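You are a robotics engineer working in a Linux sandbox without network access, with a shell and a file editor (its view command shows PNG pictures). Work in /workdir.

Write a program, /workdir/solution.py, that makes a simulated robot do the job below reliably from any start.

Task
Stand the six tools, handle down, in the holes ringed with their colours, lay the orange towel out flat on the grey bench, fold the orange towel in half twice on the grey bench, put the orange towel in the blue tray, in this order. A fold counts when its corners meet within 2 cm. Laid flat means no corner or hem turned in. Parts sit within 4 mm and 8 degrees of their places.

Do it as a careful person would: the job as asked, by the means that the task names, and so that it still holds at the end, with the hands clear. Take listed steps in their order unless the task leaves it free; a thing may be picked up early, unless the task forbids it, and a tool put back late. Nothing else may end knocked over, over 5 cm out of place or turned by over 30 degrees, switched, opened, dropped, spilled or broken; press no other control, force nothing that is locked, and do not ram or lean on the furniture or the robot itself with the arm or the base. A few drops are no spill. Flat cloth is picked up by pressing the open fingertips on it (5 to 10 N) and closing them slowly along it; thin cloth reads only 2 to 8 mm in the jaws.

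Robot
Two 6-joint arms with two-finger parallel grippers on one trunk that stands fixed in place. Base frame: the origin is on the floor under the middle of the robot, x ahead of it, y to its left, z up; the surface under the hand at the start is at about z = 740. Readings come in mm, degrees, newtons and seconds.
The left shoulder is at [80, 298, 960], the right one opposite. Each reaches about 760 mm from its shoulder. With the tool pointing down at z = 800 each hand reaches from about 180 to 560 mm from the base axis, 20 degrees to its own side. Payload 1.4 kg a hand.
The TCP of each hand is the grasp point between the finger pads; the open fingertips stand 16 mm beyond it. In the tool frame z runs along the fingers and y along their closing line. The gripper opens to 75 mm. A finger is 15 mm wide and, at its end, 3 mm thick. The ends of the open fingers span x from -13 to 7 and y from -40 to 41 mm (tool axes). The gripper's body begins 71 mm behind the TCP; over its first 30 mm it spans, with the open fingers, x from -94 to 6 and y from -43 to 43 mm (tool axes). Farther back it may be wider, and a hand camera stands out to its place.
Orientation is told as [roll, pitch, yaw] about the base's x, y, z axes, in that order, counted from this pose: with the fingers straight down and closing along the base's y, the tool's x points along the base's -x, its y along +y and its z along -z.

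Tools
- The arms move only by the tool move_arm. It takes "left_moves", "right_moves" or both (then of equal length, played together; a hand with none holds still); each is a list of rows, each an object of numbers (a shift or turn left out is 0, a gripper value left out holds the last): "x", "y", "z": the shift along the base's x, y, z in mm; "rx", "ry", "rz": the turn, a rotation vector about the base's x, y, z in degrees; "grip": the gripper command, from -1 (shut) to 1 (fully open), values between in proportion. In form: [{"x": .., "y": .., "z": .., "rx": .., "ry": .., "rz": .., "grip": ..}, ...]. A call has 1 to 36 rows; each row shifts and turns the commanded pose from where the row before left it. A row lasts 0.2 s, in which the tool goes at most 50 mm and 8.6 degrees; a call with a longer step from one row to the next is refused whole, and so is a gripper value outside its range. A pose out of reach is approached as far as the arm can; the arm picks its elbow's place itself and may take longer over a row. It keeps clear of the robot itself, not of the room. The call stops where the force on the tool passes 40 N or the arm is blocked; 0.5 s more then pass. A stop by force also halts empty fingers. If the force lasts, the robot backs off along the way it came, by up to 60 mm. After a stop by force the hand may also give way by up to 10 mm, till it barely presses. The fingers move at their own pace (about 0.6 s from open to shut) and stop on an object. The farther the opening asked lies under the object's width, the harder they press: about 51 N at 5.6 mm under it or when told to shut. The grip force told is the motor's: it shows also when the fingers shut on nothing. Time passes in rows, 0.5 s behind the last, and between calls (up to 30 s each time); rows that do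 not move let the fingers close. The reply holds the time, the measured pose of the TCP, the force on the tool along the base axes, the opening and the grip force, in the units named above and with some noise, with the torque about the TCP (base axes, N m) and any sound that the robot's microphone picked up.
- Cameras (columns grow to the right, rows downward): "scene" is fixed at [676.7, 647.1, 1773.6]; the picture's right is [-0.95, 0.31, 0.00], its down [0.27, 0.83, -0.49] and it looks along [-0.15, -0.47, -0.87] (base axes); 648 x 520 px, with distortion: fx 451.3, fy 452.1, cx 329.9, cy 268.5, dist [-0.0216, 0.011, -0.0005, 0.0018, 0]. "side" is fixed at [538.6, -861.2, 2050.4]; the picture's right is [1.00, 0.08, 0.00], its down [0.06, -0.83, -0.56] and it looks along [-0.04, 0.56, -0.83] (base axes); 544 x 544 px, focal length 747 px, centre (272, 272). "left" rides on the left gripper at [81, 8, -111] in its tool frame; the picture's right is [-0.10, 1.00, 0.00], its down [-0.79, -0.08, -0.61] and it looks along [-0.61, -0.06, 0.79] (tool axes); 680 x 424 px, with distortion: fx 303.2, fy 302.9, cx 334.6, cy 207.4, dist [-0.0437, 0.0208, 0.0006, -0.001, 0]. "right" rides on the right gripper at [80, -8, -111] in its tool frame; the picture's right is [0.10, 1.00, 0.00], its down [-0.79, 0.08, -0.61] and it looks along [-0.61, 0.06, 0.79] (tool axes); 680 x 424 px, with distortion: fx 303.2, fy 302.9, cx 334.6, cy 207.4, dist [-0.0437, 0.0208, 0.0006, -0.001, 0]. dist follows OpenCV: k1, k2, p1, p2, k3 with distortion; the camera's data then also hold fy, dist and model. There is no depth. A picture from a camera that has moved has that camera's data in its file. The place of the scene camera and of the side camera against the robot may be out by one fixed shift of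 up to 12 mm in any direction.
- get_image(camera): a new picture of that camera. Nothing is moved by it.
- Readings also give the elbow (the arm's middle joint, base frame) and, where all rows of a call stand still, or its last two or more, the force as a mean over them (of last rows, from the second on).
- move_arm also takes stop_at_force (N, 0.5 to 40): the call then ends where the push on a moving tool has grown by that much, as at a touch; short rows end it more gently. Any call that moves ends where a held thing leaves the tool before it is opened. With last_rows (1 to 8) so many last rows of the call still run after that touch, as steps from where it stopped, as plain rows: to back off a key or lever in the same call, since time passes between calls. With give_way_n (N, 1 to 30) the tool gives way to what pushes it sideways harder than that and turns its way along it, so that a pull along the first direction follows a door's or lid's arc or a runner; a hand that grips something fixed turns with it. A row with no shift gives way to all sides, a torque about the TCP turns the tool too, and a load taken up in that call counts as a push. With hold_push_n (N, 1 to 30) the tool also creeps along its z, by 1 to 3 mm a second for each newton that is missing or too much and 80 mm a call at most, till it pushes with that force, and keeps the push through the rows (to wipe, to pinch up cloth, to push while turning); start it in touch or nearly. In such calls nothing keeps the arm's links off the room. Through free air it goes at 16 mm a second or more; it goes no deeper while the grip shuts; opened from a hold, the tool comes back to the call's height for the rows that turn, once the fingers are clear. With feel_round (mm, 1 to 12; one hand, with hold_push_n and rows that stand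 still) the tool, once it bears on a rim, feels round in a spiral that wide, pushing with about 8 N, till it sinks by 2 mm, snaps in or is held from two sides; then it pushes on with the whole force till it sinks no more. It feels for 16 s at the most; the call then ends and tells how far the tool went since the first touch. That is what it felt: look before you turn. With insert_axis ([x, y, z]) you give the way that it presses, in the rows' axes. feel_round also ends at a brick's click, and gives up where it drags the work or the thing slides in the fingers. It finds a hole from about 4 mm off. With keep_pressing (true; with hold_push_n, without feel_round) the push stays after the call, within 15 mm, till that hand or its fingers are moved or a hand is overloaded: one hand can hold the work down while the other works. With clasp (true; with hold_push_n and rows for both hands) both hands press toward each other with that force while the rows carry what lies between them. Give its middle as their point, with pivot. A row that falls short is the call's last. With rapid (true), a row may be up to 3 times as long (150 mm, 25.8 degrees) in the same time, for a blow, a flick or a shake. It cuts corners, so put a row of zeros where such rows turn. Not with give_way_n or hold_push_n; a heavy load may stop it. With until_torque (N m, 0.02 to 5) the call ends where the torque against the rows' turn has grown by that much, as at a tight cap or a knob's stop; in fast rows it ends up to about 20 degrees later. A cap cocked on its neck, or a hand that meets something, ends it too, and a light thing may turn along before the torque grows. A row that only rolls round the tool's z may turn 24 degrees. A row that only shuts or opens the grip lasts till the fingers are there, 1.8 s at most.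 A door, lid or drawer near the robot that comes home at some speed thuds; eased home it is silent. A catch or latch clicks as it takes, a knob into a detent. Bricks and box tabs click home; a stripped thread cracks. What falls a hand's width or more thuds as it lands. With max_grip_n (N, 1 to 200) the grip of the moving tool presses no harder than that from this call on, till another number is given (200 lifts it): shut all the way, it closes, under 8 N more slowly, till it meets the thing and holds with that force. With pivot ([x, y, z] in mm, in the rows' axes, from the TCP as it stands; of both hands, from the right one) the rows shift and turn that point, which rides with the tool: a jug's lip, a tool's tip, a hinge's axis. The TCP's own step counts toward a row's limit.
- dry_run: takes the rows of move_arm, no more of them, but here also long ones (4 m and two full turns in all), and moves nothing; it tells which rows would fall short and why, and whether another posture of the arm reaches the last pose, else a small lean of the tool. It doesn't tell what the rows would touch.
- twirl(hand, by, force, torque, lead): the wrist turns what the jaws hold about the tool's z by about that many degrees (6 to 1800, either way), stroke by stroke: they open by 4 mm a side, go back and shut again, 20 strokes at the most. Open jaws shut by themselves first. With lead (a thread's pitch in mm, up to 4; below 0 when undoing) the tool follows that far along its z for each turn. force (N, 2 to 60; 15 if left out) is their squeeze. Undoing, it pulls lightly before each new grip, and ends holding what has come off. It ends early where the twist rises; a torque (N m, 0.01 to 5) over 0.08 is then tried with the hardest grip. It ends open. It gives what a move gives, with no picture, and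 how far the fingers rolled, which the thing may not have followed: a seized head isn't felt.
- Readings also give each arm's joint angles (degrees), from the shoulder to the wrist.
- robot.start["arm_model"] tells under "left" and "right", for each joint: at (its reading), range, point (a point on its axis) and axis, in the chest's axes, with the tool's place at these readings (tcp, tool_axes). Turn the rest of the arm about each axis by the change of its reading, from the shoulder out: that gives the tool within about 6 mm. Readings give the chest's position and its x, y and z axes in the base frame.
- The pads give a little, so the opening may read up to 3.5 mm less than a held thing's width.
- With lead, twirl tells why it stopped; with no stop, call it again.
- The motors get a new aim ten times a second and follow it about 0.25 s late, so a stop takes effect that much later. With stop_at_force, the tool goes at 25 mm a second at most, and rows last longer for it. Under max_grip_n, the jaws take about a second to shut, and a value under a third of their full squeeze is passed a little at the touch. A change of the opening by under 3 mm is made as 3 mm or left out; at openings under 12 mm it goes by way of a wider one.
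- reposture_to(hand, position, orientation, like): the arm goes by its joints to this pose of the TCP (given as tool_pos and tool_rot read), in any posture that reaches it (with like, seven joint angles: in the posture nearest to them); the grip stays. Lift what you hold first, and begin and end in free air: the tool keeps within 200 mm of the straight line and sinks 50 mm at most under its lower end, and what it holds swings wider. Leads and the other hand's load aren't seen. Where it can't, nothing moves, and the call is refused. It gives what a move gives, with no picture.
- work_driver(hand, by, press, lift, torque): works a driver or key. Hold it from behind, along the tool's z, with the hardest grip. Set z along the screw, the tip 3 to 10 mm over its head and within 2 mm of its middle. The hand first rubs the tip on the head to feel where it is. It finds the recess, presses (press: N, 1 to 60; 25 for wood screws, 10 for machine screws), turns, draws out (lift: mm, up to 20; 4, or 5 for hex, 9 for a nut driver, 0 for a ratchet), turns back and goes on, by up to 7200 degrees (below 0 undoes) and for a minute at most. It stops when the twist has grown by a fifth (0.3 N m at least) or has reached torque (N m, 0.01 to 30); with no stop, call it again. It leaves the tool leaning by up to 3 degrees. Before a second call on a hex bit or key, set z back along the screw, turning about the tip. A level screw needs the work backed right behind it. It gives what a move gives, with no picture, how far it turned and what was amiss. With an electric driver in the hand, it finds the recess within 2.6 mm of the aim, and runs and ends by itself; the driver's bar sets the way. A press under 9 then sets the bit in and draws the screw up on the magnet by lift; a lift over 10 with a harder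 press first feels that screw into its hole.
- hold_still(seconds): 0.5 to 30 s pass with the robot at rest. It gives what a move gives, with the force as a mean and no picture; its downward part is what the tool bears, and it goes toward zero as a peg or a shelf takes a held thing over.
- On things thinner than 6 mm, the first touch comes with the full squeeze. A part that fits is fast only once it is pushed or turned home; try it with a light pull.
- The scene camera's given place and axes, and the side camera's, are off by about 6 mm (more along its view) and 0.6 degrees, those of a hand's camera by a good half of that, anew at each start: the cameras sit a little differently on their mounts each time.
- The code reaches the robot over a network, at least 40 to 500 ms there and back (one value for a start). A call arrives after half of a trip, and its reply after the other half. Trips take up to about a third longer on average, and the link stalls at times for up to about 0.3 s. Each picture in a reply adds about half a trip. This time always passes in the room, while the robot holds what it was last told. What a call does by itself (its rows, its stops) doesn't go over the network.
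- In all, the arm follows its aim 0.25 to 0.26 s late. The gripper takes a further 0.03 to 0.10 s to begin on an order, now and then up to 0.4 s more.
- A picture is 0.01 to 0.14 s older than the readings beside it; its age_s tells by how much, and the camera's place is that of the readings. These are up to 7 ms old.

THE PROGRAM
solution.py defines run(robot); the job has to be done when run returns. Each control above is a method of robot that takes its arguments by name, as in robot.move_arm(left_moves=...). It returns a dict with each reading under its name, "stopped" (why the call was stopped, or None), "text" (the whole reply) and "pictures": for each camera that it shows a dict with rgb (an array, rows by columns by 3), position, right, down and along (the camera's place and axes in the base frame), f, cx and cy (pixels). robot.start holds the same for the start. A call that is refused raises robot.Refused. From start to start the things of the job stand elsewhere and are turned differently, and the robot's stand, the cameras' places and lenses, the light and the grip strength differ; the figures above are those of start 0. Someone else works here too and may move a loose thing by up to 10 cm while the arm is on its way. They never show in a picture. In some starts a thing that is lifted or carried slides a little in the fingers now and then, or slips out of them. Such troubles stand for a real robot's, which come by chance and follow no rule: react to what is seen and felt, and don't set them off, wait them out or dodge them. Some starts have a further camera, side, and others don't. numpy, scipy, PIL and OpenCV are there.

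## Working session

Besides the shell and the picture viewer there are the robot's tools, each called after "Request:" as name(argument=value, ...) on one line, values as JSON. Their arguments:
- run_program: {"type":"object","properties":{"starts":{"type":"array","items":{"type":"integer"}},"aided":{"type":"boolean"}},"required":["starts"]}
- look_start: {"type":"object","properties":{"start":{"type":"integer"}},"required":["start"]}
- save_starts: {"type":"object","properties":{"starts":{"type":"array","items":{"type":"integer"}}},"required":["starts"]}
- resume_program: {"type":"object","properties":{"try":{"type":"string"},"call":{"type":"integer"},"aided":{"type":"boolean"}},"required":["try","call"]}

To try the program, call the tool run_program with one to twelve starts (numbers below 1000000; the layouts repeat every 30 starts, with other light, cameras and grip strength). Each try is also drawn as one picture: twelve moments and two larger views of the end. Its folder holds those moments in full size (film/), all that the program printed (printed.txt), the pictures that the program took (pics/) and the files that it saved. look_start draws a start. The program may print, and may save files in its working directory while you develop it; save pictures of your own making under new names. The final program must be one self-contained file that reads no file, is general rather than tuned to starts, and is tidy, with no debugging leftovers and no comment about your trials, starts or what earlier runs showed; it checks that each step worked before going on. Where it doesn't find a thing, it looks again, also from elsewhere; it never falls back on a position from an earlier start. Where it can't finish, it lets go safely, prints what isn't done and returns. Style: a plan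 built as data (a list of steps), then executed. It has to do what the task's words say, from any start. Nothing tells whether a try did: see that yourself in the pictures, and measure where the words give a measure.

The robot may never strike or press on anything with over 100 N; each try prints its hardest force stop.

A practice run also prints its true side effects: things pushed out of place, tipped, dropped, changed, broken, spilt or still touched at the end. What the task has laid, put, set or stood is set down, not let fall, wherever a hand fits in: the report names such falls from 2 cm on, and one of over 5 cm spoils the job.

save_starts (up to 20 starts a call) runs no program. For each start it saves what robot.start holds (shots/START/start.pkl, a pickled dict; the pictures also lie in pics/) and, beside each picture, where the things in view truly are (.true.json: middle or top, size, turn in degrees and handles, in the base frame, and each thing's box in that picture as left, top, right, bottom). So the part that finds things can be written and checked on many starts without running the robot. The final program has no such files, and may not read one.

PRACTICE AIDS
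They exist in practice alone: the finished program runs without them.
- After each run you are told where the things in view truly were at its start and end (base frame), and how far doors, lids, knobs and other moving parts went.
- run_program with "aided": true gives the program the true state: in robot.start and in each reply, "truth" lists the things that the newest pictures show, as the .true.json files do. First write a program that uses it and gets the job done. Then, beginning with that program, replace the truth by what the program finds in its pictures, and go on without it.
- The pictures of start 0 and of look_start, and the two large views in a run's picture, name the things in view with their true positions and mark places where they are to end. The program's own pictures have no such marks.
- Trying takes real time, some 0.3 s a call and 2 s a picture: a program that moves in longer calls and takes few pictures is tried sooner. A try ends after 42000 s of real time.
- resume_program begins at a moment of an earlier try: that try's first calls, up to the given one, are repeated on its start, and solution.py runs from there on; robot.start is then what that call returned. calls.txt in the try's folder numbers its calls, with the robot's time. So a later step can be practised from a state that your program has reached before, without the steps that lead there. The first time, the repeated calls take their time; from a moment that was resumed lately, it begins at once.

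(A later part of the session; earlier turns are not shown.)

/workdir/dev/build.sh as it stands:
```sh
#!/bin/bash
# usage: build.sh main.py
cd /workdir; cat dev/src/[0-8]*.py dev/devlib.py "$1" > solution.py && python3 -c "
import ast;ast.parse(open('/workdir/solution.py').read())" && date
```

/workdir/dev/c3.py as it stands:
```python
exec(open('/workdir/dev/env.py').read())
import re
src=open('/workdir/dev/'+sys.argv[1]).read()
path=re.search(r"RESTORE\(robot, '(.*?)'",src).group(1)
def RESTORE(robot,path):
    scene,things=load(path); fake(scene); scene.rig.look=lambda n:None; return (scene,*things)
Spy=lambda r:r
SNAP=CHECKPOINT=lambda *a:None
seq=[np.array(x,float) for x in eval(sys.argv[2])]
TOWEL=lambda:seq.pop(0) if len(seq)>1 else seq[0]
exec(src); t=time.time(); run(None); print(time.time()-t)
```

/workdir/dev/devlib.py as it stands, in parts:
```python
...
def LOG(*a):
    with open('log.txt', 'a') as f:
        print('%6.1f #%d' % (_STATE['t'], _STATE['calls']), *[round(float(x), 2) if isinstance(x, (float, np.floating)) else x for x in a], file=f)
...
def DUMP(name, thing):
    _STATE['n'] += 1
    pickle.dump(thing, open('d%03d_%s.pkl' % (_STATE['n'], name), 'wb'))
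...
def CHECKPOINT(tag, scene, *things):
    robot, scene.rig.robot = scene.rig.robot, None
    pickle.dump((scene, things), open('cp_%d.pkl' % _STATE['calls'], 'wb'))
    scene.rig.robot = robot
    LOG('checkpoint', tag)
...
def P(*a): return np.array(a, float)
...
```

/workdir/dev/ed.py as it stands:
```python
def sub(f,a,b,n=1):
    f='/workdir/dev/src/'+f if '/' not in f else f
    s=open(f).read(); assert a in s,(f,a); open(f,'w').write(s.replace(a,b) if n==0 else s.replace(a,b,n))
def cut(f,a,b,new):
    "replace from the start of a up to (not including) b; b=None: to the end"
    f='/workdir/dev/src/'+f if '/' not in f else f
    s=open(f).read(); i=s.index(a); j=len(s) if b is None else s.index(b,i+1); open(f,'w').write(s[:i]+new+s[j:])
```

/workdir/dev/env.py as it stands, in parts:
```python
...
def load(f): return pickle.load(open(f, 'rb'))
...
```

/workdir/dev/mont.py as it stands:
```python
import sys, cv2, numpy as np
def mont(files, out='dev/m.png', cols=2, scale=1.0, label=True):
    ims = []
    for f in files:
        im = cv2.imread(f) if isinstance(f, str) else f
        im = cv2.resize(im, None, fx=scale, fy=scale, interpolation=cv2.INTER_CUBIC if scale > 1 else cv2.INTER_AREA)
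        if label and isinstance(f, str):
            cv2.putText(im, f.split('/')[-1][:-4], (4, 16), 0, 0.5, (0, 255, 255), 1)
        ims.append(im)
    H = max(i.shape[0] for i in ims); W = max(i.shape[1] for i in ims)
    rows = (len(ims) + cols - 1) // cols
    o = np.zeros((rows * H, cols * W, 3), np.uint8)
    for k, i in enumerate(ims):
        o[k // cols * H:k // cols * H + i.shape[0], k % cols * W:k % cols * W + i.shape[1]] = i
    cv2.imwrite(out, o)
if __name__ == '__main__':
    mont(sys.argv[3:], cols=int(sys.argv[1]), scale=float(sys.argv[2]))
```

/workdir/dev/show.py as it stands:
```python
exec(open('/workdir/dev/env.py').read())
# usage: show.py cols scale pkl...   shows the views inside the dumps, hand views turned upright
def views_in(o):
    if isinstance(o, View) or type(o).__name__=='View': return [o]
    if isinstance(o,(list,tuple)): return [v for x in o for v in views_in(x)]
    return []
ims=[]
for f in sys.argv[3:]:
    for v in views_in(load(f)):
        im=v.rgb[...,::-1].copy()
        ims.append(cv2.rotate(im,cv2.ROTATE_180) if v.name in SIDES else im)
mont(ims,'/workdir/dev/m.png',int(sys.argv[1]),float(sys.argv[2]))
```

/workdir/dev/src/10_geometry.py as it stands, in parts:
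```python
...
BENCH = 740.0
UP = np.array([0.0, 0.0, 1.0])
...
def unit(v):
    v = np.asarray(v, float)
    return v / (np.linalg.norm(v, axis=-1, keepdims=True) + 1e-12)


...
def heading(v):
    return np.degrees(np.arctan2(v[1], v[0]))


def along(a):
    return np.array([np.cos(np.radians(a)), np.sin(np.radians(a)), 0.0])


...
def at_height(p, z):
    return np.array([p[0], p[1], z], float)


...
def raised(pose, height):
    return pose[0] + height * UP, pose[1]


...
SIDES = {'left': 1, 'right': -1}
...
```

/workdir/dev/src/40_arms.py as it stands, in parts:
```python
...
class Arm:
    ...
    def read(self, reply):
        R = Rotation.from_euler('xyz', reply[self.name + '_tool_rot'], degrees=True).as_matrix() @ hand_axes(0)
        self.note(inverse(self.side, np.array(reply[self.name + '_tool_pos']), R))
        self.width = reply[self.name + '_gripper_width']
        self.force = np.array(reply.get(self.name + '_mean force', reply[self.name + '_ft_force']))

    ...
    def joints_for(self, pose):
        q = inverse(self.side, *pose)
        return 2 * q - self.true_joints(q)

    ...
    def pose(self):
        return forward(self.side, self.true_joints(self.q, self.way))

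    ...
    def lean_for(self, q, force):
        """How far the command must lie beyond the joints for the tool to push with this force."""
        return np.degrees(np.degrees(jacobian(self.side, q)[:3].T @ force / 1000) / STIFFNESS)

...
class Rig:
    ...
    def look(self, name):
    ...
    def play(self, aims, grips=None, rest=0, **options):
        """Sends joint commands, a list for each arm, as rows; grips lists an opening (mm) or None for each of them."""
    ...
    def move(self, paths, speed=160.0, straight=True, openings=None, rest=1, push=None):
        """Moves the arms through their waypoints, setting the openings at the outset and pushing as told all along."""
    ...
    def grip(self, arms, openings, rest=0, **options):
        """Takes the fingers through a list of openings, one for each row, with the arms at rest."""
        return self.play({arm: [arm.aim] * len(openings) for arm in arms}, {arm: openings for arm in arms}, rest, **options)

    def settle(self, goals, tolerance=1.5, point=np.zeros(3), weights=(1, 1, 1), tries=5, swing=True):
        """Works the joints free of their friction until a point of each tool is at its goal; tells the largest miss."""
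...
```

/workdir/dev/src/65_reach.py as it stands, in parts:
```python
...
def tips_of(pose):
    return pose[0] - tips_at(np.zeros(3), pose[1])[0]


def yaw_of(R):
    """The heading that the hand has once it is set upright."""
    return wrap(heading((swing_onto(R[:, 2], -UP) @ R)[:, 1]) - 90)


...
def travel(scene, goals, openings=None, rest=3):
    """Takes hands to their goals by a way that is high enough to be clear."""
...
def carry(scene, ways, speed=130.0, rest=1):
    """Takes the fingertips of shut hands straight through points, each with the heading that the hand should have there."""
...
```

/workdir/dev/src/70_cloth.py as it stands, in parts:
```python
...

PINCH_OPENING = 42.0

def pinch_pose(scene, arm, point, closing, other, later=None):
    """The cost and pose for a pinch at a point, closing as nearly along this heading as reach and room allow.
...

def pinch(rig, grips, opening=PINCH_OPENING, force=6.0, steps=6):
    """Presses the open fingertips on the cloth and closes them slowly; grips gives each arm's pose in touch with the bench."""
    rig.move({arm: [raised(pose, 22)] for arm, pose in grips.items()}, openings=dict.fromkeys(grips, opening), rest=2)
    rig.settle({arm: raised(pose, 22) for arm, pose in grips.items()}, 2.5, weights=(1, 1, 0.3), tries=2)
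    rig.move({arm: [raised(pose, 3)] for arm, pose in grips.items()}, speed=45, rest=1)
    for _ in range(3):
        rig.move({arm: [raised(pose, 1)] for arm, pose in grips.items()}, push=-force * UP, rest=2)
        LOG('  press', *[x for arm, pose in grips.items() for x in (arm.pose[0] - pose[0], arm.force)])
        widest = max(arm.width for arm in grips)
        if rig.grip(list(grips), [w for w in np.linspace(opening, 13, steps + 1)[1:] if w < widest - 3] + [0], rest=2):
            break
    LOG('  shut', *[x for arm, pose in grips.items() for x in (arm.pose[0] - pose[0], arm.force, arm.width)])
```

```bash
cd /workdir; python3 - <<'E'
import sys; sys.path.insert(0,'/workdir/dev')
from ed import *
cut('70_cloth.py','def pinch(rig',None,'''def pinch(rig, grips, opening=PINCH_OPENING, force=5.0):
    """Presses the open fingertips on the cloth and closes them slowly; grips gives each arm's pose in touch with the bench."""
    rig.move({arm: [raised(pose, 22)] for arm, pose in grips.items()}, openings=dict.fromkeys(grips, opening), rest=2)
    rig.settle({arm: raised(pose, 22) for arm, pose in grips.items()}, 2.5, weights=(1, 1, 0.3), tries=2)
    rig.move({arm: [raised(pose, 3)] for arm, pose in grips.items()}, speed=45, rest=1)
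    for _ in range(3):
        rig.move({arm: [raised(pose, 1)] for arm, pose in grips.items()}, push=-force * UP, rest=2)
        LOG('  press', *[x for arm, pose in grips.items() for x in (arm.pose[0] - pose[0], arm.force)])
        steps = list(np.arange(max(arm.width for arm in grips) - 4, 12.5, -4)) + [0]
        tremble = {arm: [arm.aim + [0, 0.02 * (k % 2 - 0.5), 0, 0, 0, 0] for k in range(len(steps))] for arm in grips}
        if rig.play(tremble, dict.fromkeys(grips, steps), rest=3):
            break
    LOG('  shut', *[x for arm, pose in grips.items() for x in (arm.pose[0] - pose[0], arm.force, arm.width)])
''')
E
cat > dev/t4.py <<'E'

def off(scene, arms, opening=35, shift=0):
    scene.rig.grip(arms, [opening], rest=1)
    carry(scene, {a: [(tips_of(a.pose) + [shift, 0, 60], yaw_of(a.pose[1]))] for a in arms}, rest=2)
def run(robot):
    robot = Spy(robot)
    scene, = RESTORE(robot, '/workdir/runs/016_start6/cp_91.pkl'); rig = scene.rig; L, R = rig.left, rig.right
    carry(scene, {L: [(P(700, 138, 1165), 70)], R: [(P(700, -138, 1165), 70)]}, rest=4)
    carry(scene, {L: [(P(635, 138, 1105), 70), (P(315, 138, 775), 50), (P(283, 138, 750), 45)], R: [(P(635, -138, 1105), 70), (P(315, -138, 775), 95), (P(283, -138, 750), 100)]}, speed=110, rest=2)
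    off(scene, [L, R])
    SNAP(rig, 'flat', ['scene', 'left', 'right'])
    CHECKPOINT('flat', scene)
    c = TOWEL()
    grips = {}
    for arm, k, n1, n2 in ((L, 0, 1, 3), (R, 1, 0, 2)):
        inward = heading(unit(c[n1] - c[k]) + unit(c[n2] - c[k]))
        cost, grips[arm] = pinch_pose(scene, arm, at_height(c[k] + 28 * along(inward), BENCH), inward, None)
    travel(scene, {a: raised(p, 40) for a, p in grips.items()}, openings={L: 42, R: 42})
    pinch(rig, grips)
    t = {a: tips_of(a.pose) for a in grips}
    LOG(t[L], t[R])
    carry(scene, {a: [(at_height(t[a], 770), 45 * a.side), (P(275, t[a][1], 990), 60 * a.side), (P(280, t[a][1], 925), 70 * a.side), (P(340, t[a][1], 880), 85 * a.side)] for a in grips}, speed=110, rest=3)
    SNAP(rig, 'over', ['scene', 'left', 'right'])
    CHECKPOINT('over', scene)
    c = TOWEL()
    ways = {}
    for arm, k, n in ((L, 3, 2), (R, 2, 3)):
        side = unit((c[n] - c[k]) * [1, 1, 0]); back = np.cross(side, UP) * arm.side
        goal = at_height(c[k] + 28 * side + 28 * back, BENCH + 14)
        LOG(goal)
        ways[arm] = [(goal + 20 * back + 60 * UP, 100 * arm.side), (goal, 110 * arm.side)]
    carry(scene, ways, speed=80, rest=3)
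    LOG(tips_of(L.pose), tips_of(R.pose), L.width, R.width)
    SNAP(rig, 'down', ['scene', 'left', 'right'])
    off(scene, [L, R])
    SNAP(rig, 'off', ['scene', 'left', 'right'])
    CHECKPOINT('half', scene)
E
python3 dev/c3.py t4.py "[[[250,138,743],[265,-150,752],[677,-137,743],[650,157,750]],[[300,138,843],[300,-150,852],[470,-137,743],[470,157,750]]]"; dev/build.sh dev/t4.py
```

```text
   carry {'l': [(70, 72, 24, 167)], 'r': [(70, 80, 32, 171)]}
   carry {'l': [(70, 48, 13, 164), (66, 32, 25, 171), (62, 16, 18, 173), (58, 0, 14, 155), (54, 0, 35, 110), (50, 0, 45, 66), (45, 0, 40, 35)], 'r': [(70, 56, 25, 172), (75, 32, 10, 160), (80, 16, 14, 166), (85, 0, 12, 137), (90, 0, 33, 71), (95, 0, 51, 59), (100, 0, 42, 47)]}
   carry {'l': [(45, 0, 44, 79)], 'r': [(100, 0, 46, 65)]}
   travel 70 30.13 48.13
  press [-3.3  5.6 -5.3] [ 6.  -1.5  3. ] [-3.2 -4.9 -5.2] [0.1 0.6 1.6]
  shut [-3.4  5.6 -5.3] [ 6.  -1.5  3. ] 4 [-3.2 -4.9 -5.2] [0.1 0.6 1.6] 4
[267.4 125.3 734.6] [ 280.7 -134.7  734.7]
   carry {'l': [(45, 0, 39, 36), (50, 0, 38, 88), (55, 0, 23, 110), (60, 8, 14, 160), (70, 0, 20, 121), (85, 0, 9, 150)], 'r': [(-45, 0, 40, 44), (-50, 0, 40, 86), (-55, 0, 23, 113), (-60, 8, 14, 160), (-70, 0, 21, 121), (-85, 0, 11, 110)]}
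[442. 129. 754.]
[ 442. -109.  754.]
   carry {'l': [(85, 0, 15, 94), (80, 0, 21, 45)], 'r': [(-85, 0, 13, 68), (-80, 0, 19, 35)]}
[441.3 127.5 753.9] [ 441.5 -108.   754.1] 4 4
   carry {'l': [(80, 0, 21, 94)], 'r': [(-80, 0, 19, 69)]}
2.185199737548828
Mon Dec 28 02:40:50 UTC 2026
```

Request:
resume_program(try="runs/016_start6", call=91, aided=true)

```text
start 6: the program ran to its end; ended at 210 s after 27 calls; force stops 0; side effects: none; picture: runs/022_start6/film.png
truly, at the start (base frame, mm): tool stand middle [601.0, 297.0, 772.0], turned -96.0 degrees; red mop brush middle [318.0, 330.0, 770.0], turned -6.0 degrees; blue ball stylus middle [361.0, 327.0, 770.0], turned -6.0 degrees; yellow sponge stick middle [403.0, 322.0, 770.0], turned -6.0 degrees; green rubber shaper middle [447.0, 320.0, 770.0], turned -6.0 degrees; purple liner brush middle [489.0, 312.0, 770.0], turned -6.0 degrees; black hole punch middle [532.0, 307.0, 770.0], turned -6.0 degrees; orange towel middle [459.0, 23.0, 762.0], its own corners [[385.0, 69.0, 743.0], [453.0, -39.0, 745.0], [578.0, -75.0, 747.0], [444.0, 84.0, 764.0]], 30% lying open; grey bench top [480.0, 15.0, 740.0], turned -90.0 degrees; blue tray top [511.0, -317.0, 744.0], turned -91.0 degrees; tool board middle [466.0, 312.0, 754.0], turned -96.0 degrees
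truly, at the end (base frame, mm): tool stand middle [601.0, 297.0, 772.0], turned -96.0 degrees; red mop brush middle [318.0, 330.0, 770.0], turned -6.0 degrees; blue ball stylus middle [361.0, 327.0, 770.0], turned -6.0 degrees; yellow sponge stick middle [403.0, 322.0, 770.0], turned -6.0 degrees; green rubber shaper middle [447.0, 320.0, 770.0], turned -6.0 degrees; purple liner brush middle [489.0, 312.0, 770.0], turned -6.0 degrees; black hole punch middle [532.0, 307.0, 770.0], turned -6.0 degrees; orange towel middle [434.0, -88.0, 751.0], its own corners [[309.0, -76.0, 745.0], [569.0, -175.0, 775.0], [584.0, -191.0, 743.0], [509.0, 93.0, 747.0]], 52% lying open; grey bench top [480.0, 15.0, 740.0], turned -90.0 degrees; blue tray top [511.0, -317.0, 744.0], turned -91.0 degrees; blue tray middle [511.0, -317.0, 755.0], turned -91.0 degrees; tool board middle [466.0, 312.0, 754.0], turned -96.0 degrees
```

```bash
cd /workdir; cut -c1-250 runs/022_start6/log.txt; python3 dev/show.py 6 0.5 runs/022_start6/d*.pkl
```

```text
 159.2 #91    carry {'l': [(70, 72, 24, 167)], 'r': [(70, 80, 32, 171)]}
 161.5 #92    carry {'l': [(70, 48, 13, 164), (66, 32, 25, 171), (62, 16, 18, 173), (58, 0, 14, 155), (54, 0, 35, 110), (50, 0, 45, 66), (45, 0, 40, 35)], 'r': [(70, 56, 25, 172), (75, 32, 10, 160), (80, 16, 14, 166), (85, 0, 12, 137), (90, 0, 33, 71
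 171.0 #94    carry {'l': [(45, 0, 43, 75)], 'r': [(100, 0, 46, 66)]}
 172.7 #98 SNAP 1 flat [[246, 138, 743], [264, -150, 750], [679, -123, 743], [648, 172, 747]] 1.0 752.0 {}
 172.7 #98 checkpoint flat
 172.7 #98    travel 70 29.11 47.11
 185.4 #104   press [-0.6  1.6  2.4] [-0.   2.6 13.6] [-0.9 -1.9  0.3] [-3.1 -2.8  7.5]
 194.8 #105   shut [ 4.2 -6.5  2.5] [ 0.8  1.3 12.8] 0.0 [7.3 4.1 0.5] [-1.2 -0.9  5.6] 4.8
 194.8 #105 [271.6 112.6 742.4] [ 290.1 -124.7  740.5]
 194.8 #105    carry {'l': [(45, 0, 41, 39), (50, 0, 37, 91), (55, 0, 23, 111), (60, 8, 15, 160), (70, 0, 17, 121), (85, 0, 7, 160)], 'r': [(-45, 0, 43, 51), (-50, 0, 40, 87), (-55, 0, 23, 116), (-60, 8, 14, 160), (-70, 0, 20, 121), (-85, 0, 10, 110)
 200.7 #109 SNAP 2 over [[189, -85, 743], [329, -128, 871], [568, -195, 746], [511, 91, 747]] 0.68 891.0 {}
 200.7 #109 checkpoint over
 200.7 #109 [489.   58.1 754. ]
 200.7 #109 [ 535.1 -173.   754. ]
 200.7 #109    carry {'l': [(78, 0, 15, 142), (85, 0, 8, 111), (80, 0, 15, 51)], 'r': [(-92, 0, 12, 76), (-100, 0, 10, 44), (-95, 15, 9, 10)]}
 206.1 #110 [489.3  53.2 754.2] [ 536.6 -166.9  758. ] 0.0 4.6
 206.1 #113 SNAP 3 down [[309, -76, 745], [525, -173, 757], [584, -191, 743], [509, 93, 747]] 0.51 785.0 {}
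 207.9 #114    carry {'l': [(80, 0, 15, 111)], 'r': [(-95, 0, 14, 49)]}
 209.8 #118 SNAP 4 off [[309, -76, 745], [569, -175, 775], [584, -191, 743], [509, 93, 747]] 0.52 786.0 {}
 209.8 #118 checkpoint half
```

View /workdir/dev/m.png

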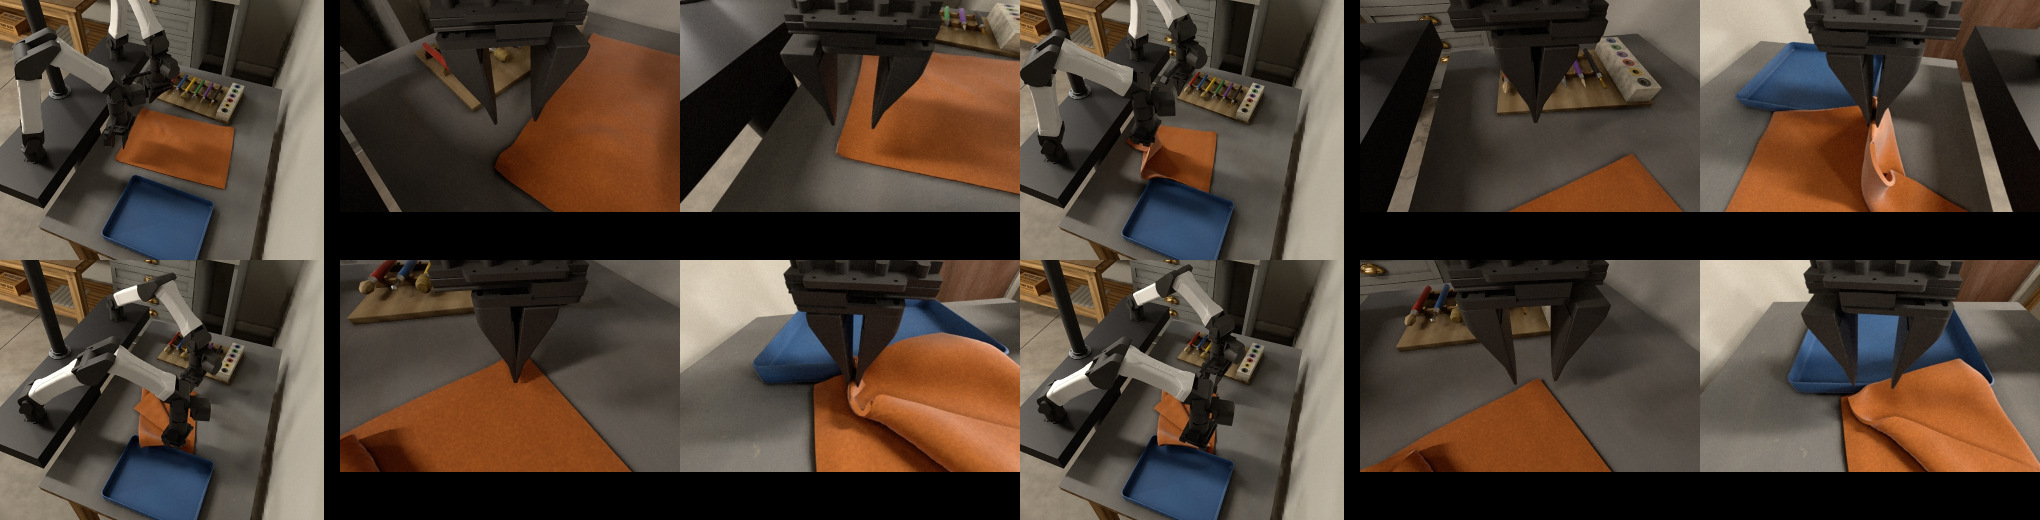

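```bash
cd /workdir; cat > dev/t4.py <<'E'

def off(scene, arms, opening=35, shift=0):
    scene.rig.grip(arms, [opening], rest=1)
    carry(scene, {a: [(tips_of(a.pose) + [shift, 0, 40], yaw_of(a.pose[1]))] for a in arms}, rest=2)
def tilt(a): return np.degrees(np.arcsin(a.pose[1][2, 1]))
def run(robot):
    robot = Spy(robot)
    scene, = RESTORE(robot, '/workdir/runs/022_start6/cp_98.pkl'); rig = scene.rig; L, R = rig.left, rig.right
    for inside, opening, force in ((28, 42, 5), (30, 70, 5), (45, 72, 5)):
        rig.look('scene'); c = TOWEL()
        LOG('TEST', inside, opening, force, c[:2].tolist())
        grips = {}
        for arm, k, n1, n2 in ((L, 0, 1, 3), (R, 1, 0, 2)):
            inward = heading(unit(c[n1] - c[k]) + unit(c[n2] - c[k]))
            cost, grips[arm] = pinch_pose(scene, arm, at_height(c[k] + inside * along(inward), BENCH), inward, None)
        rig.move({a: [raised(p, 40)] for a, p in grips.items()}, openings={L: opening, R: opening})
        rig.move({arm: [raised(pose, 22)] for arm, pose in grips.items()}, rest=2)
        rig.settle({arm: raised(pose, 22) for arm, pose in grips.items()}, 2.5, weights=(1, 1, 0.3), tries=2)
        rig.move({arm: [raised(pose, 3)] for arm, pose in grips.items()}, speed=45, rest=1)
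        LOG('  low', *[x for arm, pose in grips.items() for x in (arm.pose[0] - pose[0], arm.force, tilt(arm))])
        rig.move({arm: [raised(pose, 1)] for arm, pose in grips.items()}, push=-force * UP, rest=2)
        for w in list(np.linspace(opening, 13, 4)) + [0]:
            steps = [w] * 2
            tremble = {arm: [arm.aim + [0, 0.12 * (k % 2 - 0.5), 0, 0, 0, 0] for k in range(len(steps))] for arm in grips}
            rig.play(tremble, dict.fromkeys(grips, steps), rest=2)
            LOG('  at', w, *[x for arm, pose in grips.items() for x in (arm.pose[0] - pose[0], arm.force, tilt(arm), arm.width)])
            DUMP('c', [rig.look('left'), rig.look('right')])
        rig.move({a: [raised(a.pose, 25)] for a in grips}, speed=50, rest=2)
        SNAP(rig, 'up', ['left', 'right']); LOG(L.width, R.width)
        rig.move({a: [raised(a.pose, -18)] for a in grips}, speed=50, rest=1)
        off(scene, [L, R], 60)
E
dev/build.sh dev/t4.py
```

```text
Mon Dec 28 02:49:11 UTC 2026
```

Request:
resume_program(try="runs/022_start6", call=98, aided=true)

```text
start 6: the program ran to its end; ended at 238 s after 83 calls; force stops 0; side effects: none; picture: runs/023_start6/film.png
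truly, at the start (base frame, mm): tool stand middle [601.0, 297.0, 772.0], turned -96.0 degrees; red mop brush middle [318.0, 330.0, 770.0], turned -6.0 degrees; blue ball stylus middle [361.0, 327.0, 770.0], turned -6.0 degrees; yellow sponge stick middle [403.0, 322.0, 770.0], turned -6.0 degrees; green rubber shaper middle [447.0, 320.0, 770.0], turned -6.0 degrees; purple liner brush middle [489.0, 312.0, 770.0], turned -6.0 degrees; black hole punch middle [532.0, 307.0, 770.0], turned -6.0 degrees; orange towel middle [459.0, 23.0, 762.0], its own corners [[385.0, 69.0, 743.0], [453.0, -39.0, 745.0], [578.0, -75.0, 747.0], [444.0, 84.0, 764.0]], 30% lying open; grey bench top [480.0, 15.0, 740.0], turned -90.0 degrees; blue tray top [511.0, -317.0, 744.0], turned -91.0 degrees; tool board middle [466.0, 312.0, 754.0], turned -96.0 degrees
truly, at the end (base frame, mm): tool stand middle [601.0, 297.0, 772.0], turned -96.0 degrees; red mop brush middle [318.0, 330.0, 770.0], turned -6.0 degrees; blue ball stylus middle [361.0, 327.0, 770.0], turned -6.0 degrees; yellow sponge stick middle [403.0, 322.0, 770.0], turned -6.0 degrees; green rubber shaper middle [447.0, 320.0, 770.0], turned -6.0 degrees; purple liner brush middle [489.0, 312.0, 770.0], turned -6.0 degrees; black hole punch middle [532.0, 307.0, 770.0], turned -6.0 degrees; orange towel middle [422.0, 22.0, 743.0], its own corners [[216.0, 147.0, 743.0], [244.0, -138.0, 748.0], [635.0, -112.0, 743.0], [613.0, 182.0, 747.0]], 98% lying open; grey bench top [480.0, 15.0, 740.0], turned -90.0 degrees; blue tray top [511.0, -317.0, 744.0], turned -91.0 degrees; tool board middle [466.0, 312.0, 754.0], turned -96.0 degrees; blue tray middle [511.0, -317.0, 755.0], turned -91.0 degrees
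```

```bash
cd /workdir; cut -c1-200 runs/023_start6/log.txt; cat > dev/crop.py <<'E'
exec(open('/workdir/dev/env.py').read())
# usage: crop.py cols scale pkl...  close-ups of the fingers; one row of pictures for each hand
def views_in(o):
    if type(o).__name__=='View': return [o]
    if isinstance(o,(list,tuple)): return [v for x in o for v in views_in(x)]
    return []
vs=[v for f in sys.argv[3:] for v in views_in(load(f))]
ims=[cv2.convertScaleAbs(cv2.rotate(v.rgb[90:270,220:460,::-1].copy(),cv2.ROTATE_180),alpha=1.5) for n in SIDES for v in vs if v.name==n]
mont(ims,'/workdir/dev/m.png',int(sys.argv[1]),float(sys.argv[2]))
E
python3 dev/crop.py 6 1.3 runs/023_start6/d*.pkl
```

```text
 173.0 #99 TEST 28 42 5 [[246.0, 138.0, 743.0], [264.0, -150.0, 750.0]]
 182.3 #103   low [-0.8  0.7  3.4] [-0.8 -0.3  7. ] 0.17 [-3.3 -1.5  1.7] [ 0.5 -0.5  3.8] -0.49
 184.8 #105   at 42.0 [-0.8  1.   2.4] [-1.2  1.1 14.3] 0.26 41.6 [-1.7 -0.5  0.4] [-3.4 -2.1  7.7] -0.39 42.2
 186.3 #108   at 32.33 [ 1.5 -0.7  2.3] [-0.9  0.6 13.3] -0.32 31.7 [1.1 0.5 0.1] [-3.4 -1.6  8.2] -0.09 32.1
 187.8 #111   at 22.67 [ 2.5 -1.5  2.1] [-0.6  0.5 14. ] -0.62 22.1 [3.5 2.6 0.4] [-2.4 -1.9  6.2] 0.5 22.7
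 189.4 #114   at 13.0 [ 3.8 -2.6  2. ] [-0.7  0.1 14.9] -1.0 12.6 [5.5 4.7 0.3] [-1.6 -0.5  6.2] 0.99 12.8
 190.9 #117   at 0 [ 4.6 -4.   2.4] [-0.7  0.7 16. ] -1.39 0.0 [6.2 5.6 0.2] [-2.1 -0.   5.9] 1.19 3.4
 192.6 #122 SNAP 6 up [[237, 138, 743], [285, -129, 761], [672, -122, 743], [644, 173, 747]] 0.99 780.0 {}
 192.6 #122 0.0 3.4
 195.3 #124    carry {'l': [(50, 0, 38, 54)], 'r': [(-42, 0, 45, 60)]}
 196.8 #126 TEST 30 70 5 [[222.0, 152.0, 743.0], [250.0, -139.0, 746.0]]
 202.9 #131   low [-1.6 -2.   2.7] [-0.4  0.4  7. ] -0.06 [-1.9 -3.1  1.8] [ 0.  -0.7  2.4] -0.47
 205.4 #133   at 70.0 [-0.6 -1.1  1.4] [-0.9  2.2 13.6] -0.26 69.3 [ 1.2 -0.1  0.2] [-2.7 -2.9  6.8] -0.15 69.7
 206.9 #136   at 51.0 [ 4.7 -4.1  0.6] [-0.6  0.4 11.7] -1.77 51.4 [ 5.3  2.8 -0. ] [-1.3 -1.9  5.1] 0.85 50.6
 208.4 #139   at 32.0 [ 9.2 -7.4  0.5] [-0.5 -0.1 12.1] -3.21 31.5 [ 8.2  5.9 -0.1] [-1.5 -0.9  4.6] 1.73 30.9
 210.0 #142   at 13.0 [ 13.4 -10.9   0.7] [ 0.3 -1.2  9.9] -4.57 12.4 [10.  11.   0.3] [-0.8  0.   3.2] 2.71 11.8
 211.5 #145   at 0 [ 14.6 -12.2   1.3] [ 0.4 -0.8 10.6] -4.96 4.8 [10.9 12.4  0.9] [-1.   0.6  3.7] 3.01 4.0
 213.2 #150 SNAP 12 up [[261, 120, 767], [280, -102, 773], [652, -115, 743], [626, 179, 747]] 0.96 795.0 {}
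 213.2 #150 4.6 4.0
 215.9 #152    carry {'l': [(49, 0, 38, 47)], 'r': [(-41, 0, 46, 58)]}
 217.6 #154 TEST 45 72 5 [[228.0, 146.0, 743.0], [243.0, -142.0, 743.0]]
 223.5 #159   low [-1.3  1.6  3.6] [-0.9  0.3  7.7] 0.32 [-1.6 -2.4  2.5] [ 0.5 -0.2  1.2] -0.46
 226.0 #161   at 72.0 [-1.   1.7  2.4] [-0.5  2.  16.4] 0.23 71.8 [-0.1 -0.9  0.4] [-3.  -2.3  6.7] -0.41 72.2
 227.5 #164   at 52.33 [ 2.5 -1.2  2.3] [-1.2  1.3 16.1] -0.81 52.3 [3.1 2.3 0.4] [-1.9 -1.3  5.6] 0.46 52.3
 229.1 #167   at 32.67 [ 3.1 -2.5  2.1] [-0.1  0.6 14.8] -1.1 33.2 [5.1 5.2 0.4] [-1.8 -0.3  4.9] 0.95 32.8
 230.6 #170   at 13.0 [ 5.  -5.2  2.2] [-0.8 -0.  14.3] -1.88 12.4 [7.  7.1 0.7] [-1.7  0.1  4.2] 1.64 13.0
 232.1 #173   at 0 [ 5.9 -6.   2.2] [-1.3  0.6 15. ] -2.18 4.2 [6.9 7.4 0.6] [-2.5 -0.2  5.3] 1.64 4.2
 233.8 #178 SNAP 18 up [[265, 112, 760], [276, -106, 762], [635, -112, 743], [613, 182, 747]] 0.92 794.0 {}
 233.8 #178 4.2 4.2
 236.5 #180    carry {'l': [(49, 0, 37, 53)], 'r': [(-42, 0, 44, 59)]}
```

View /workdir/dev/m.png

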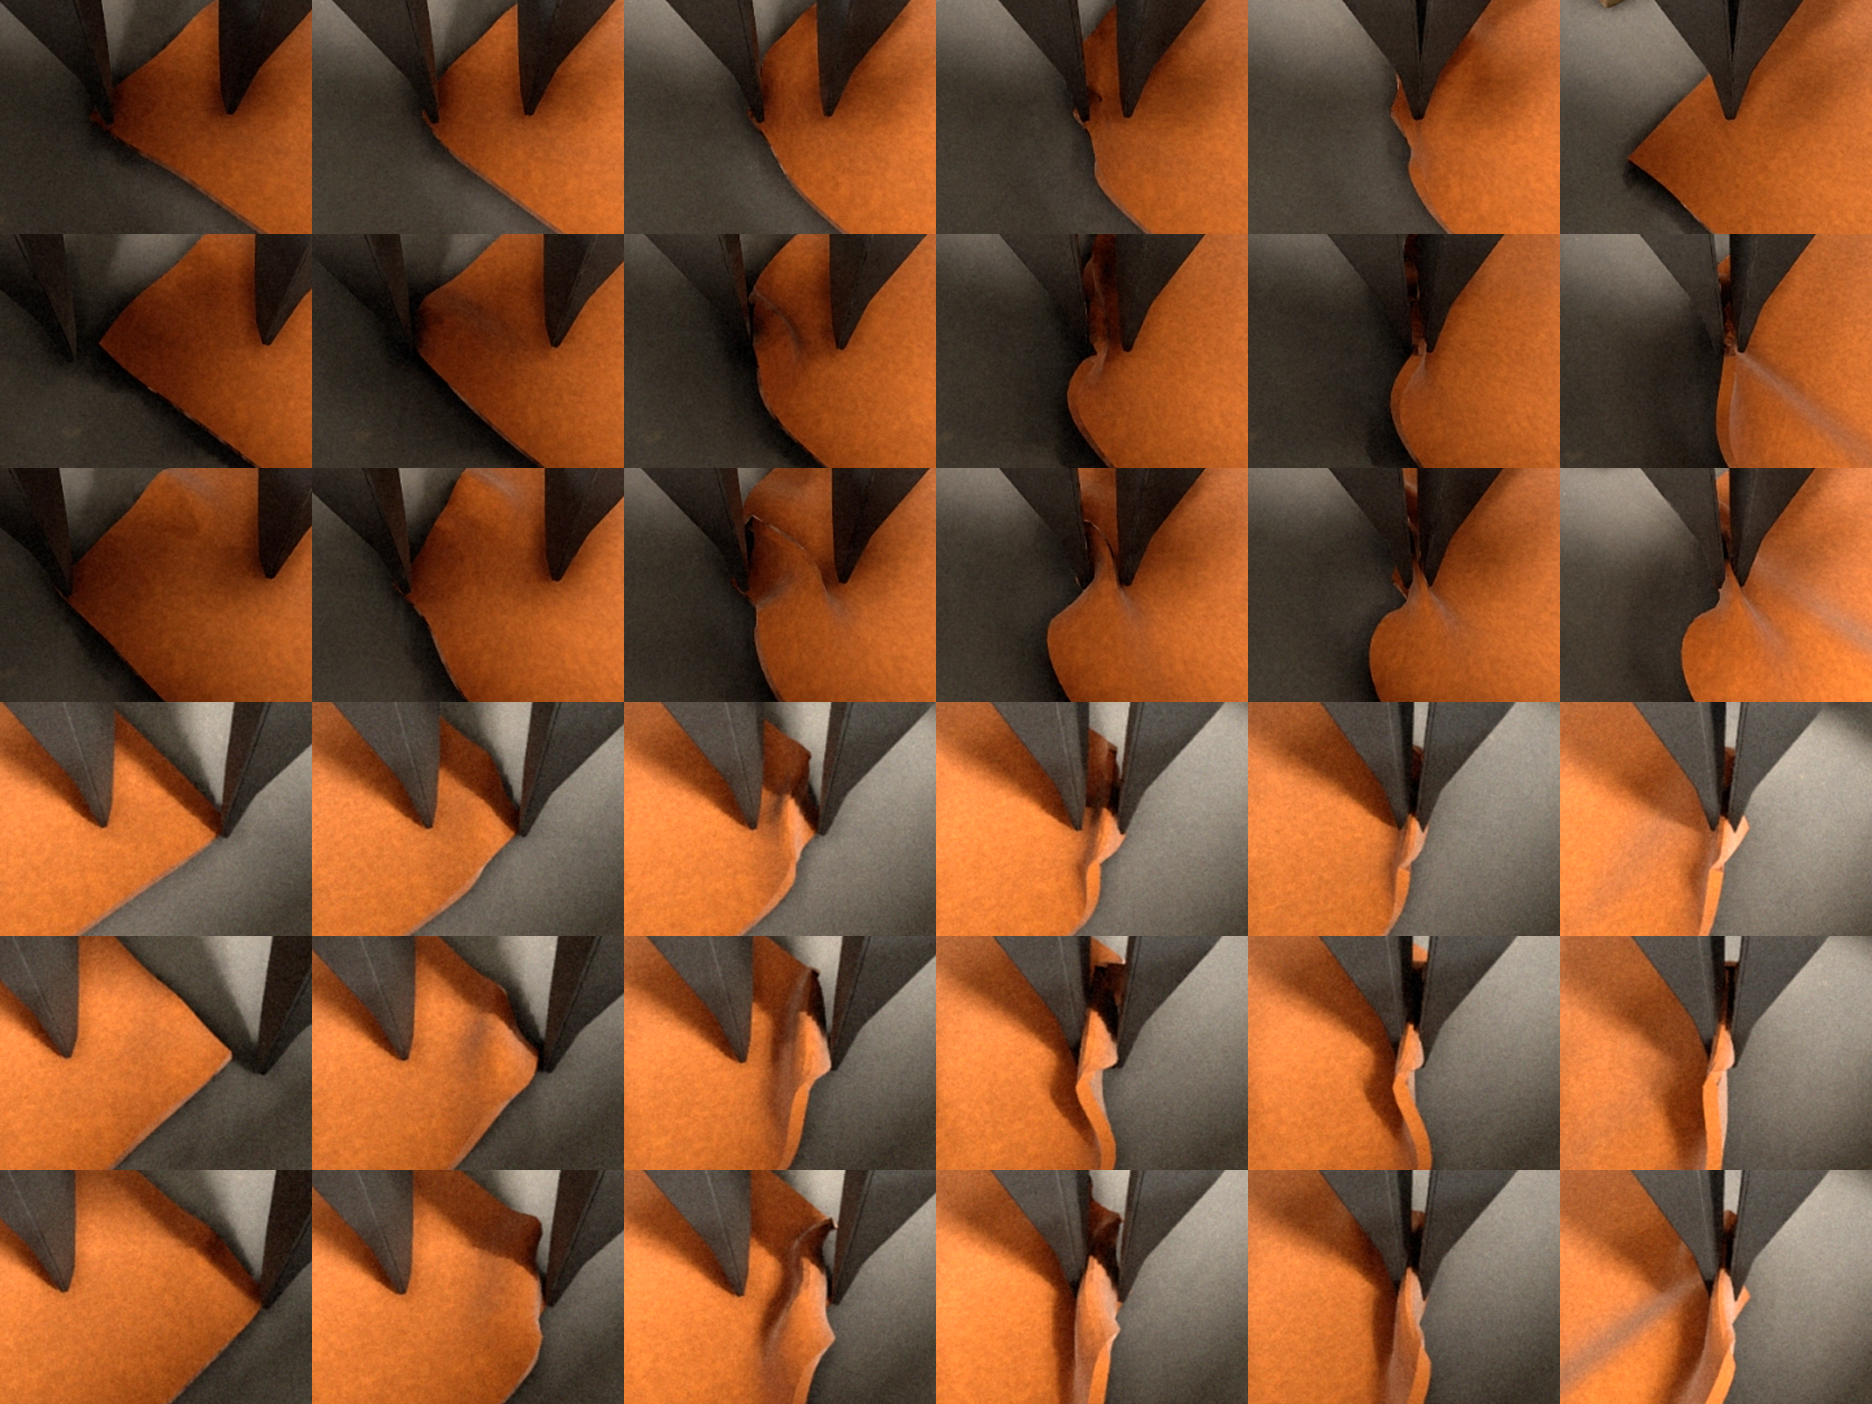

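```bash
cd /workdir; python3 - <<'E'
import sys; sys.path.insert(0,'/workdir/dev')
from ed import *
sub('70_cloth.py','PINCH_OPENING = 42.0','PINCH_OPENING, PINCH_FORCE = 66.0, 4.0')
cut('70_cloth.py','def pinch(rig',None,'''def pinch(rig, grips, opening=PINCH_OPENING):
    """Presses the open fingertips on the cloth and closes them slowly along it.

    grips gives each arm's pose in touch with the bench, and how far the hand is to shift while it closes."""
    poses = {arm: pose for arm, (pose, _) in grips.items()}
    rig.move({arm: [raised(pose, 22)] for arm, pose in poses.items()}, openings=dict.fromkeys(grips, opening), rest=2)
    rig.settle({arm: raised(pose, 22) for arm, pose in poses.items()}, 2.5, weights=(1, 1, 0.3), tries=2)
    rig.move({arm: [raised(pose, 3)] for arm, pose in poses.items()}, speed=45, rest=1)
    for _ in range(3):
        widths = np.append(np.linspace(min(max(arm.width for arm in grips), opening), 13, 9), 0)
        aims = {}
        for arm, ((p, R), shift) in grips.items():
            track = [arm.joints_for((p + UP + shift * (1 - w / opening), R)) for w in np.append(widths[0], widths)]
            aims[arm] = [a + arm.lean_for(q, -(PINCH_FORCE + 0.3 * (k % 2)) * UP) for k, (a, q) in enumerate(zip(arm.aims(track), track))]
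        if rig.play(aims, dict.fromkeys(grips, [None, None, *widths[1:]]), rest=3):
            break
    LOG('  shut', *[x for arm, (pose, shift) in grips.items() for x in (arm.pose[0] - pose[0] - shift, arm.force, arm.width)])
''')
E
cat > dev/t4.py <<'E'

def off(scene, arms, opening=35, shift=0):
    scene.rig.grip(arms, [opening], rest=1)
    carry(scene, {a: [(tips_of(a.pose) + [shift, 0, 70], yaw_of(a.pose[1]))] for a in arms}, rest=2)
def run(robot):
    robot = Spy(robot)
    scene, = RESTORE(robot, '/workdir/runs/022_start6/cp_98.pkl'); rig = scene.rig; L, R = rig.left, rig.right
    rig.look('scene'); c = TOWEL()
    grips = {}
    for arm, k, n1, n2 in ((L, 0, 1, 3), (R, 1, 0, 2)):
        inward = heading(unit(c[n1] - c[k]) + unit(c[n2] - c[k]))
        cost, pose = pinch_pose(scene, arm, at_height(c[k] + 37 * along(inward), BENCH), inward, None)
        grips[arm] = pose, 28 * along(inward)
    rig.move({a: [raised(p, 50)] for a, (p, _) in grips.items()}, openings={L: 66, R: 66})
    pinch(rig, grips)
    SNAP(rig, 'shut', ['left', 'right'])
    t = {a: tips_of(a.pose) for a in grips}
    LOG(t[L], t[R])
    carry(scene, {a: [(at_height(t[a], 770), 45 * a.side), (P(275, t[a][1], 975), 60 * a.side), (P(280, t[a][1], 910), 70 * a.side), (P(340, t[a][1], 860), 85 * a.side)] for a in grips}, speed=110, rest=3)
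    SNAP(rig, 'over', ['scene', 'left', 'right'])
    CHECKPOINT('over', scene)
    c = TOWEL()
    ways = {}
    for arm, k, n in ((L, 3, 2), (R, 2, 3)):
        side = unit((c[n] - c[k]) * [1, 1, 0]); back = np.cross(side, UP) * arm.side
        goal = at_height(c[k] + 48 * side + 46 * back, BENCH + 16)
        LOG(goal)
        ways[arm] = [(goal + 20 * back + 50 * UP, 100 * arm.side), (goal, 110 * arm.side)]
    carry(scene, ways, speed=80, rest=3)
    LOG(tips_of(L.pose), tips_of(R.pose), L.width, R.width)
    SNAP(rig, 'down', ['scene', 'left', 'right'])
    CHECKPOINT('down', scene)
    rig.grip([L, R], [30], rest=2)
    SNAP(rig, 'open', ['left', 'right'])
    off(scene, [L, R], 30, 25)
    SNAP(rig, 'off', ['scene', 'left', 'right'])
    CHECKPOINT('half', scene)
E
python3 dev/c3.py t4.py "[[[250,138,743],[265,-150,752],[677,-137,743],[650,157,750]],[[300,138,843],[300,-150,852],[470,-137,743],[470,157,750]]]"; dev/build.sh dev/t4.py
```

```text
  shut [-3.3  4.7 -5.3] [-0.1 -0.3 -1.8] 4 [-2.  -5.9 -5.2] [ 0.5 -0.5 -1.6] 4
[294.9  99.5 734.6] [ 306.9 -108.4  734.8]
   carry {'l': [(45, 0, 42, 55), (52, 0, 32, 108), (60, 0, 9, 149), (70, 8, 16, 114), (70, 0, 21, 153)], 'r': [(-45, 0, 45, 53), (-52, 0, 32, 106), (-60, 0, 10, 149), (-70, 0, 17, 114), (-85, 0, 7, 90)]}
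[424. 109. 756.]
[424. -89. 756.]
   carry {'l': [(85, 8, 12, 94), (95, 15, 9, 29)], 'r': [(-85, 0, 9, 73), (-80, 0, 15, 44)]}
[423.4 107.7 755.9] [424.7 -90.3 756.1] 4 4
   carry {'l': [(95, 15, 10, 92)], 'r': [(-80, 0, 17, 82)]}
0.9299790859222412
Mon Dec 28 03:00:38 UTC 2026
```

Request:
resume_program(try="runs/022_start6", call=98, aided=true)

```text
start 6: the program ran to its end; ended at 202 s after 25 calls; force stops 0; side effects: none; picture: runs/024_start6/film.png
truly, at the start (base frame, mm): tool stand middle [601.0, 297.0, 772.0], turned -96.0 degrees; red mop brush middle [318.0, 330.0, 770.0], turned -6.0 degrees; blue ball stylus middle [361.0, 327.0, 770.0], turned -6.0 degrees; yellow sponge stick middle [403.0, 322.0, 770.0], turned -6.0 degrees; green rubber shaper middle [447.0, 320.0, 770.0], turned -6.0 degrees; purple liner brush middle [489.0, 312.0, 770.0], turned -6.0 degrees; black hole punch middle [532.0, 307.0, 770.0], turned -6.0 degrees; orange towel middle [459.0, 23.0, 762.0], its own corners [[385.0, 69.0, 743.0], [453.0, -39.0, 745.0], [578.0, -75.0, 747.0], [444.0, 84.0, 764.0]], 30% lying open; grey bench top [480.0, 15.0, 740.0], turned -90.0 degrees; blue tray top [511.0, -317.0, 744.0], turned -91.0 degrees; tool board middle [466.0, 312.0, 754.0], turned -96.0 degrees
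truly, at the end (base frame, mm): tool stand middle [601.0, 297.0, 772.0], turned -96.0 degrees; red mop brush middle [318.0, 330.0, 770.0], turned -6.0 degrees; blue ball stylus middle [361.0, 327.0, 770.0], turned -6.0 degrees; yellow sponge stick middle [403.0, 322.0, 770.0], turned -6.0 degrees; green rubber shaper middle [447.0, 320.0, 770.0], turned -6.0 degrees; purple liner brush middle [489.0, 312.0, 770.0], turned -6.0 degrees; black hole punch middle [532.0, 307.0, 770.0], turned -6.0 degrees; orange towel middle [407.0, -34.0, 746.0], its own corners [[479.0, 86.0, 785.0], [514.0, -172.0, 749.0], [513.0, -172.0, 743.0], [492.0, 123.0, 748.0]], 51% lying open; grey bench top [480.0, 15.0, 740.0], turned -90.0 degrees; blue tray top [511.0, -317.0, 744.0], turned -91.0 degrees; blue tray middle [511.0, -317.0, 755.0], turned -91.0 degrees; tool board middle [466.0, 312.0, 754.0], turned -96.0 degrees
```

```bash
cd /workdir; cut -c1-250 runs/024_start6/log.txt; python3 dev/show.py 5 0.6 runs/024_start6/d*.pkl
```

```text
 186.8 #105   shut [-2.2  3.4  3.1] [-2.9  3.1  9.1] 3.8 [-1.1 -5.1  0.3] [-2.4 -2.5  5.4] 4.4
 186.8 #107 SNAP 1 shut [[288, 101, 741], [303, -110, 741], [676, -123, 743], [647, 172, 747]] 0.95 766.0 {}
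 186.8 #107 [291.8  99.7 743.1] [ 304.7 -107.1  740. ]
 186.8 #107    carry {'l': [(45, 0, 41, 53), (52, 0, 32, 107), (60, 0, 9, 149), (70, 8, 16, 114), (70, 0, 21, 153)], 'r': [(-45, 0, 44, 53), (-52, 0, 32, 108), (-60, 0, 10, 149), (-70, 0, 17, 114), (-85, 0, 7, 90)]}
 192.7 #111 SNAP 2 over [[323, 92, 841], [332, -108, 854], [512, -172, 743], [496, 123, 747]] 0.56 883.0 {}
 192.7 #111 checkpoint over
 192.7 #111 [452.7  72.6 756. ]
 192.7 #111 [ 463.5 -126.6  756. ]
 192.7 #111    carry {'l': [(84, 0, 7, 129), (85, 0, 8, 103), (80, 8, 15, 49)], 'r': [(-92, 15, 12, 71), (-100, 15, 8, 47), (-95, 0, 7, 30)]}
 196.9 #112 [447.5  70.7 755.2] [ 462.1 -125.4  756.1] 3.1 4.2
 196.9 #115 SNAP 3 down [[429, 62, 751], [456, -129, 753], [513, -172, 743], [495, 122, 748]] 0.51 783.0 {}
 196.9 #115 checkpoint down
 198.5 #118 SNAP 4 open [[419, 63, 751], [455, -129, 752], [513, -172, 743], [491, 121, 748]] 0.51 791.0 {}
 199.7 #119    carry {'l': [(79, 8, 16, 118)], 'r': [(-95, 0, 8, 63)]}
 201.5 #123 SNAP 5 off [[479, 85, 785], [514, -172, 749], [513, -172, 743], [492, 123, 748]] 0.51 785.0 {}
 201.5 #123 checkpoint half
```

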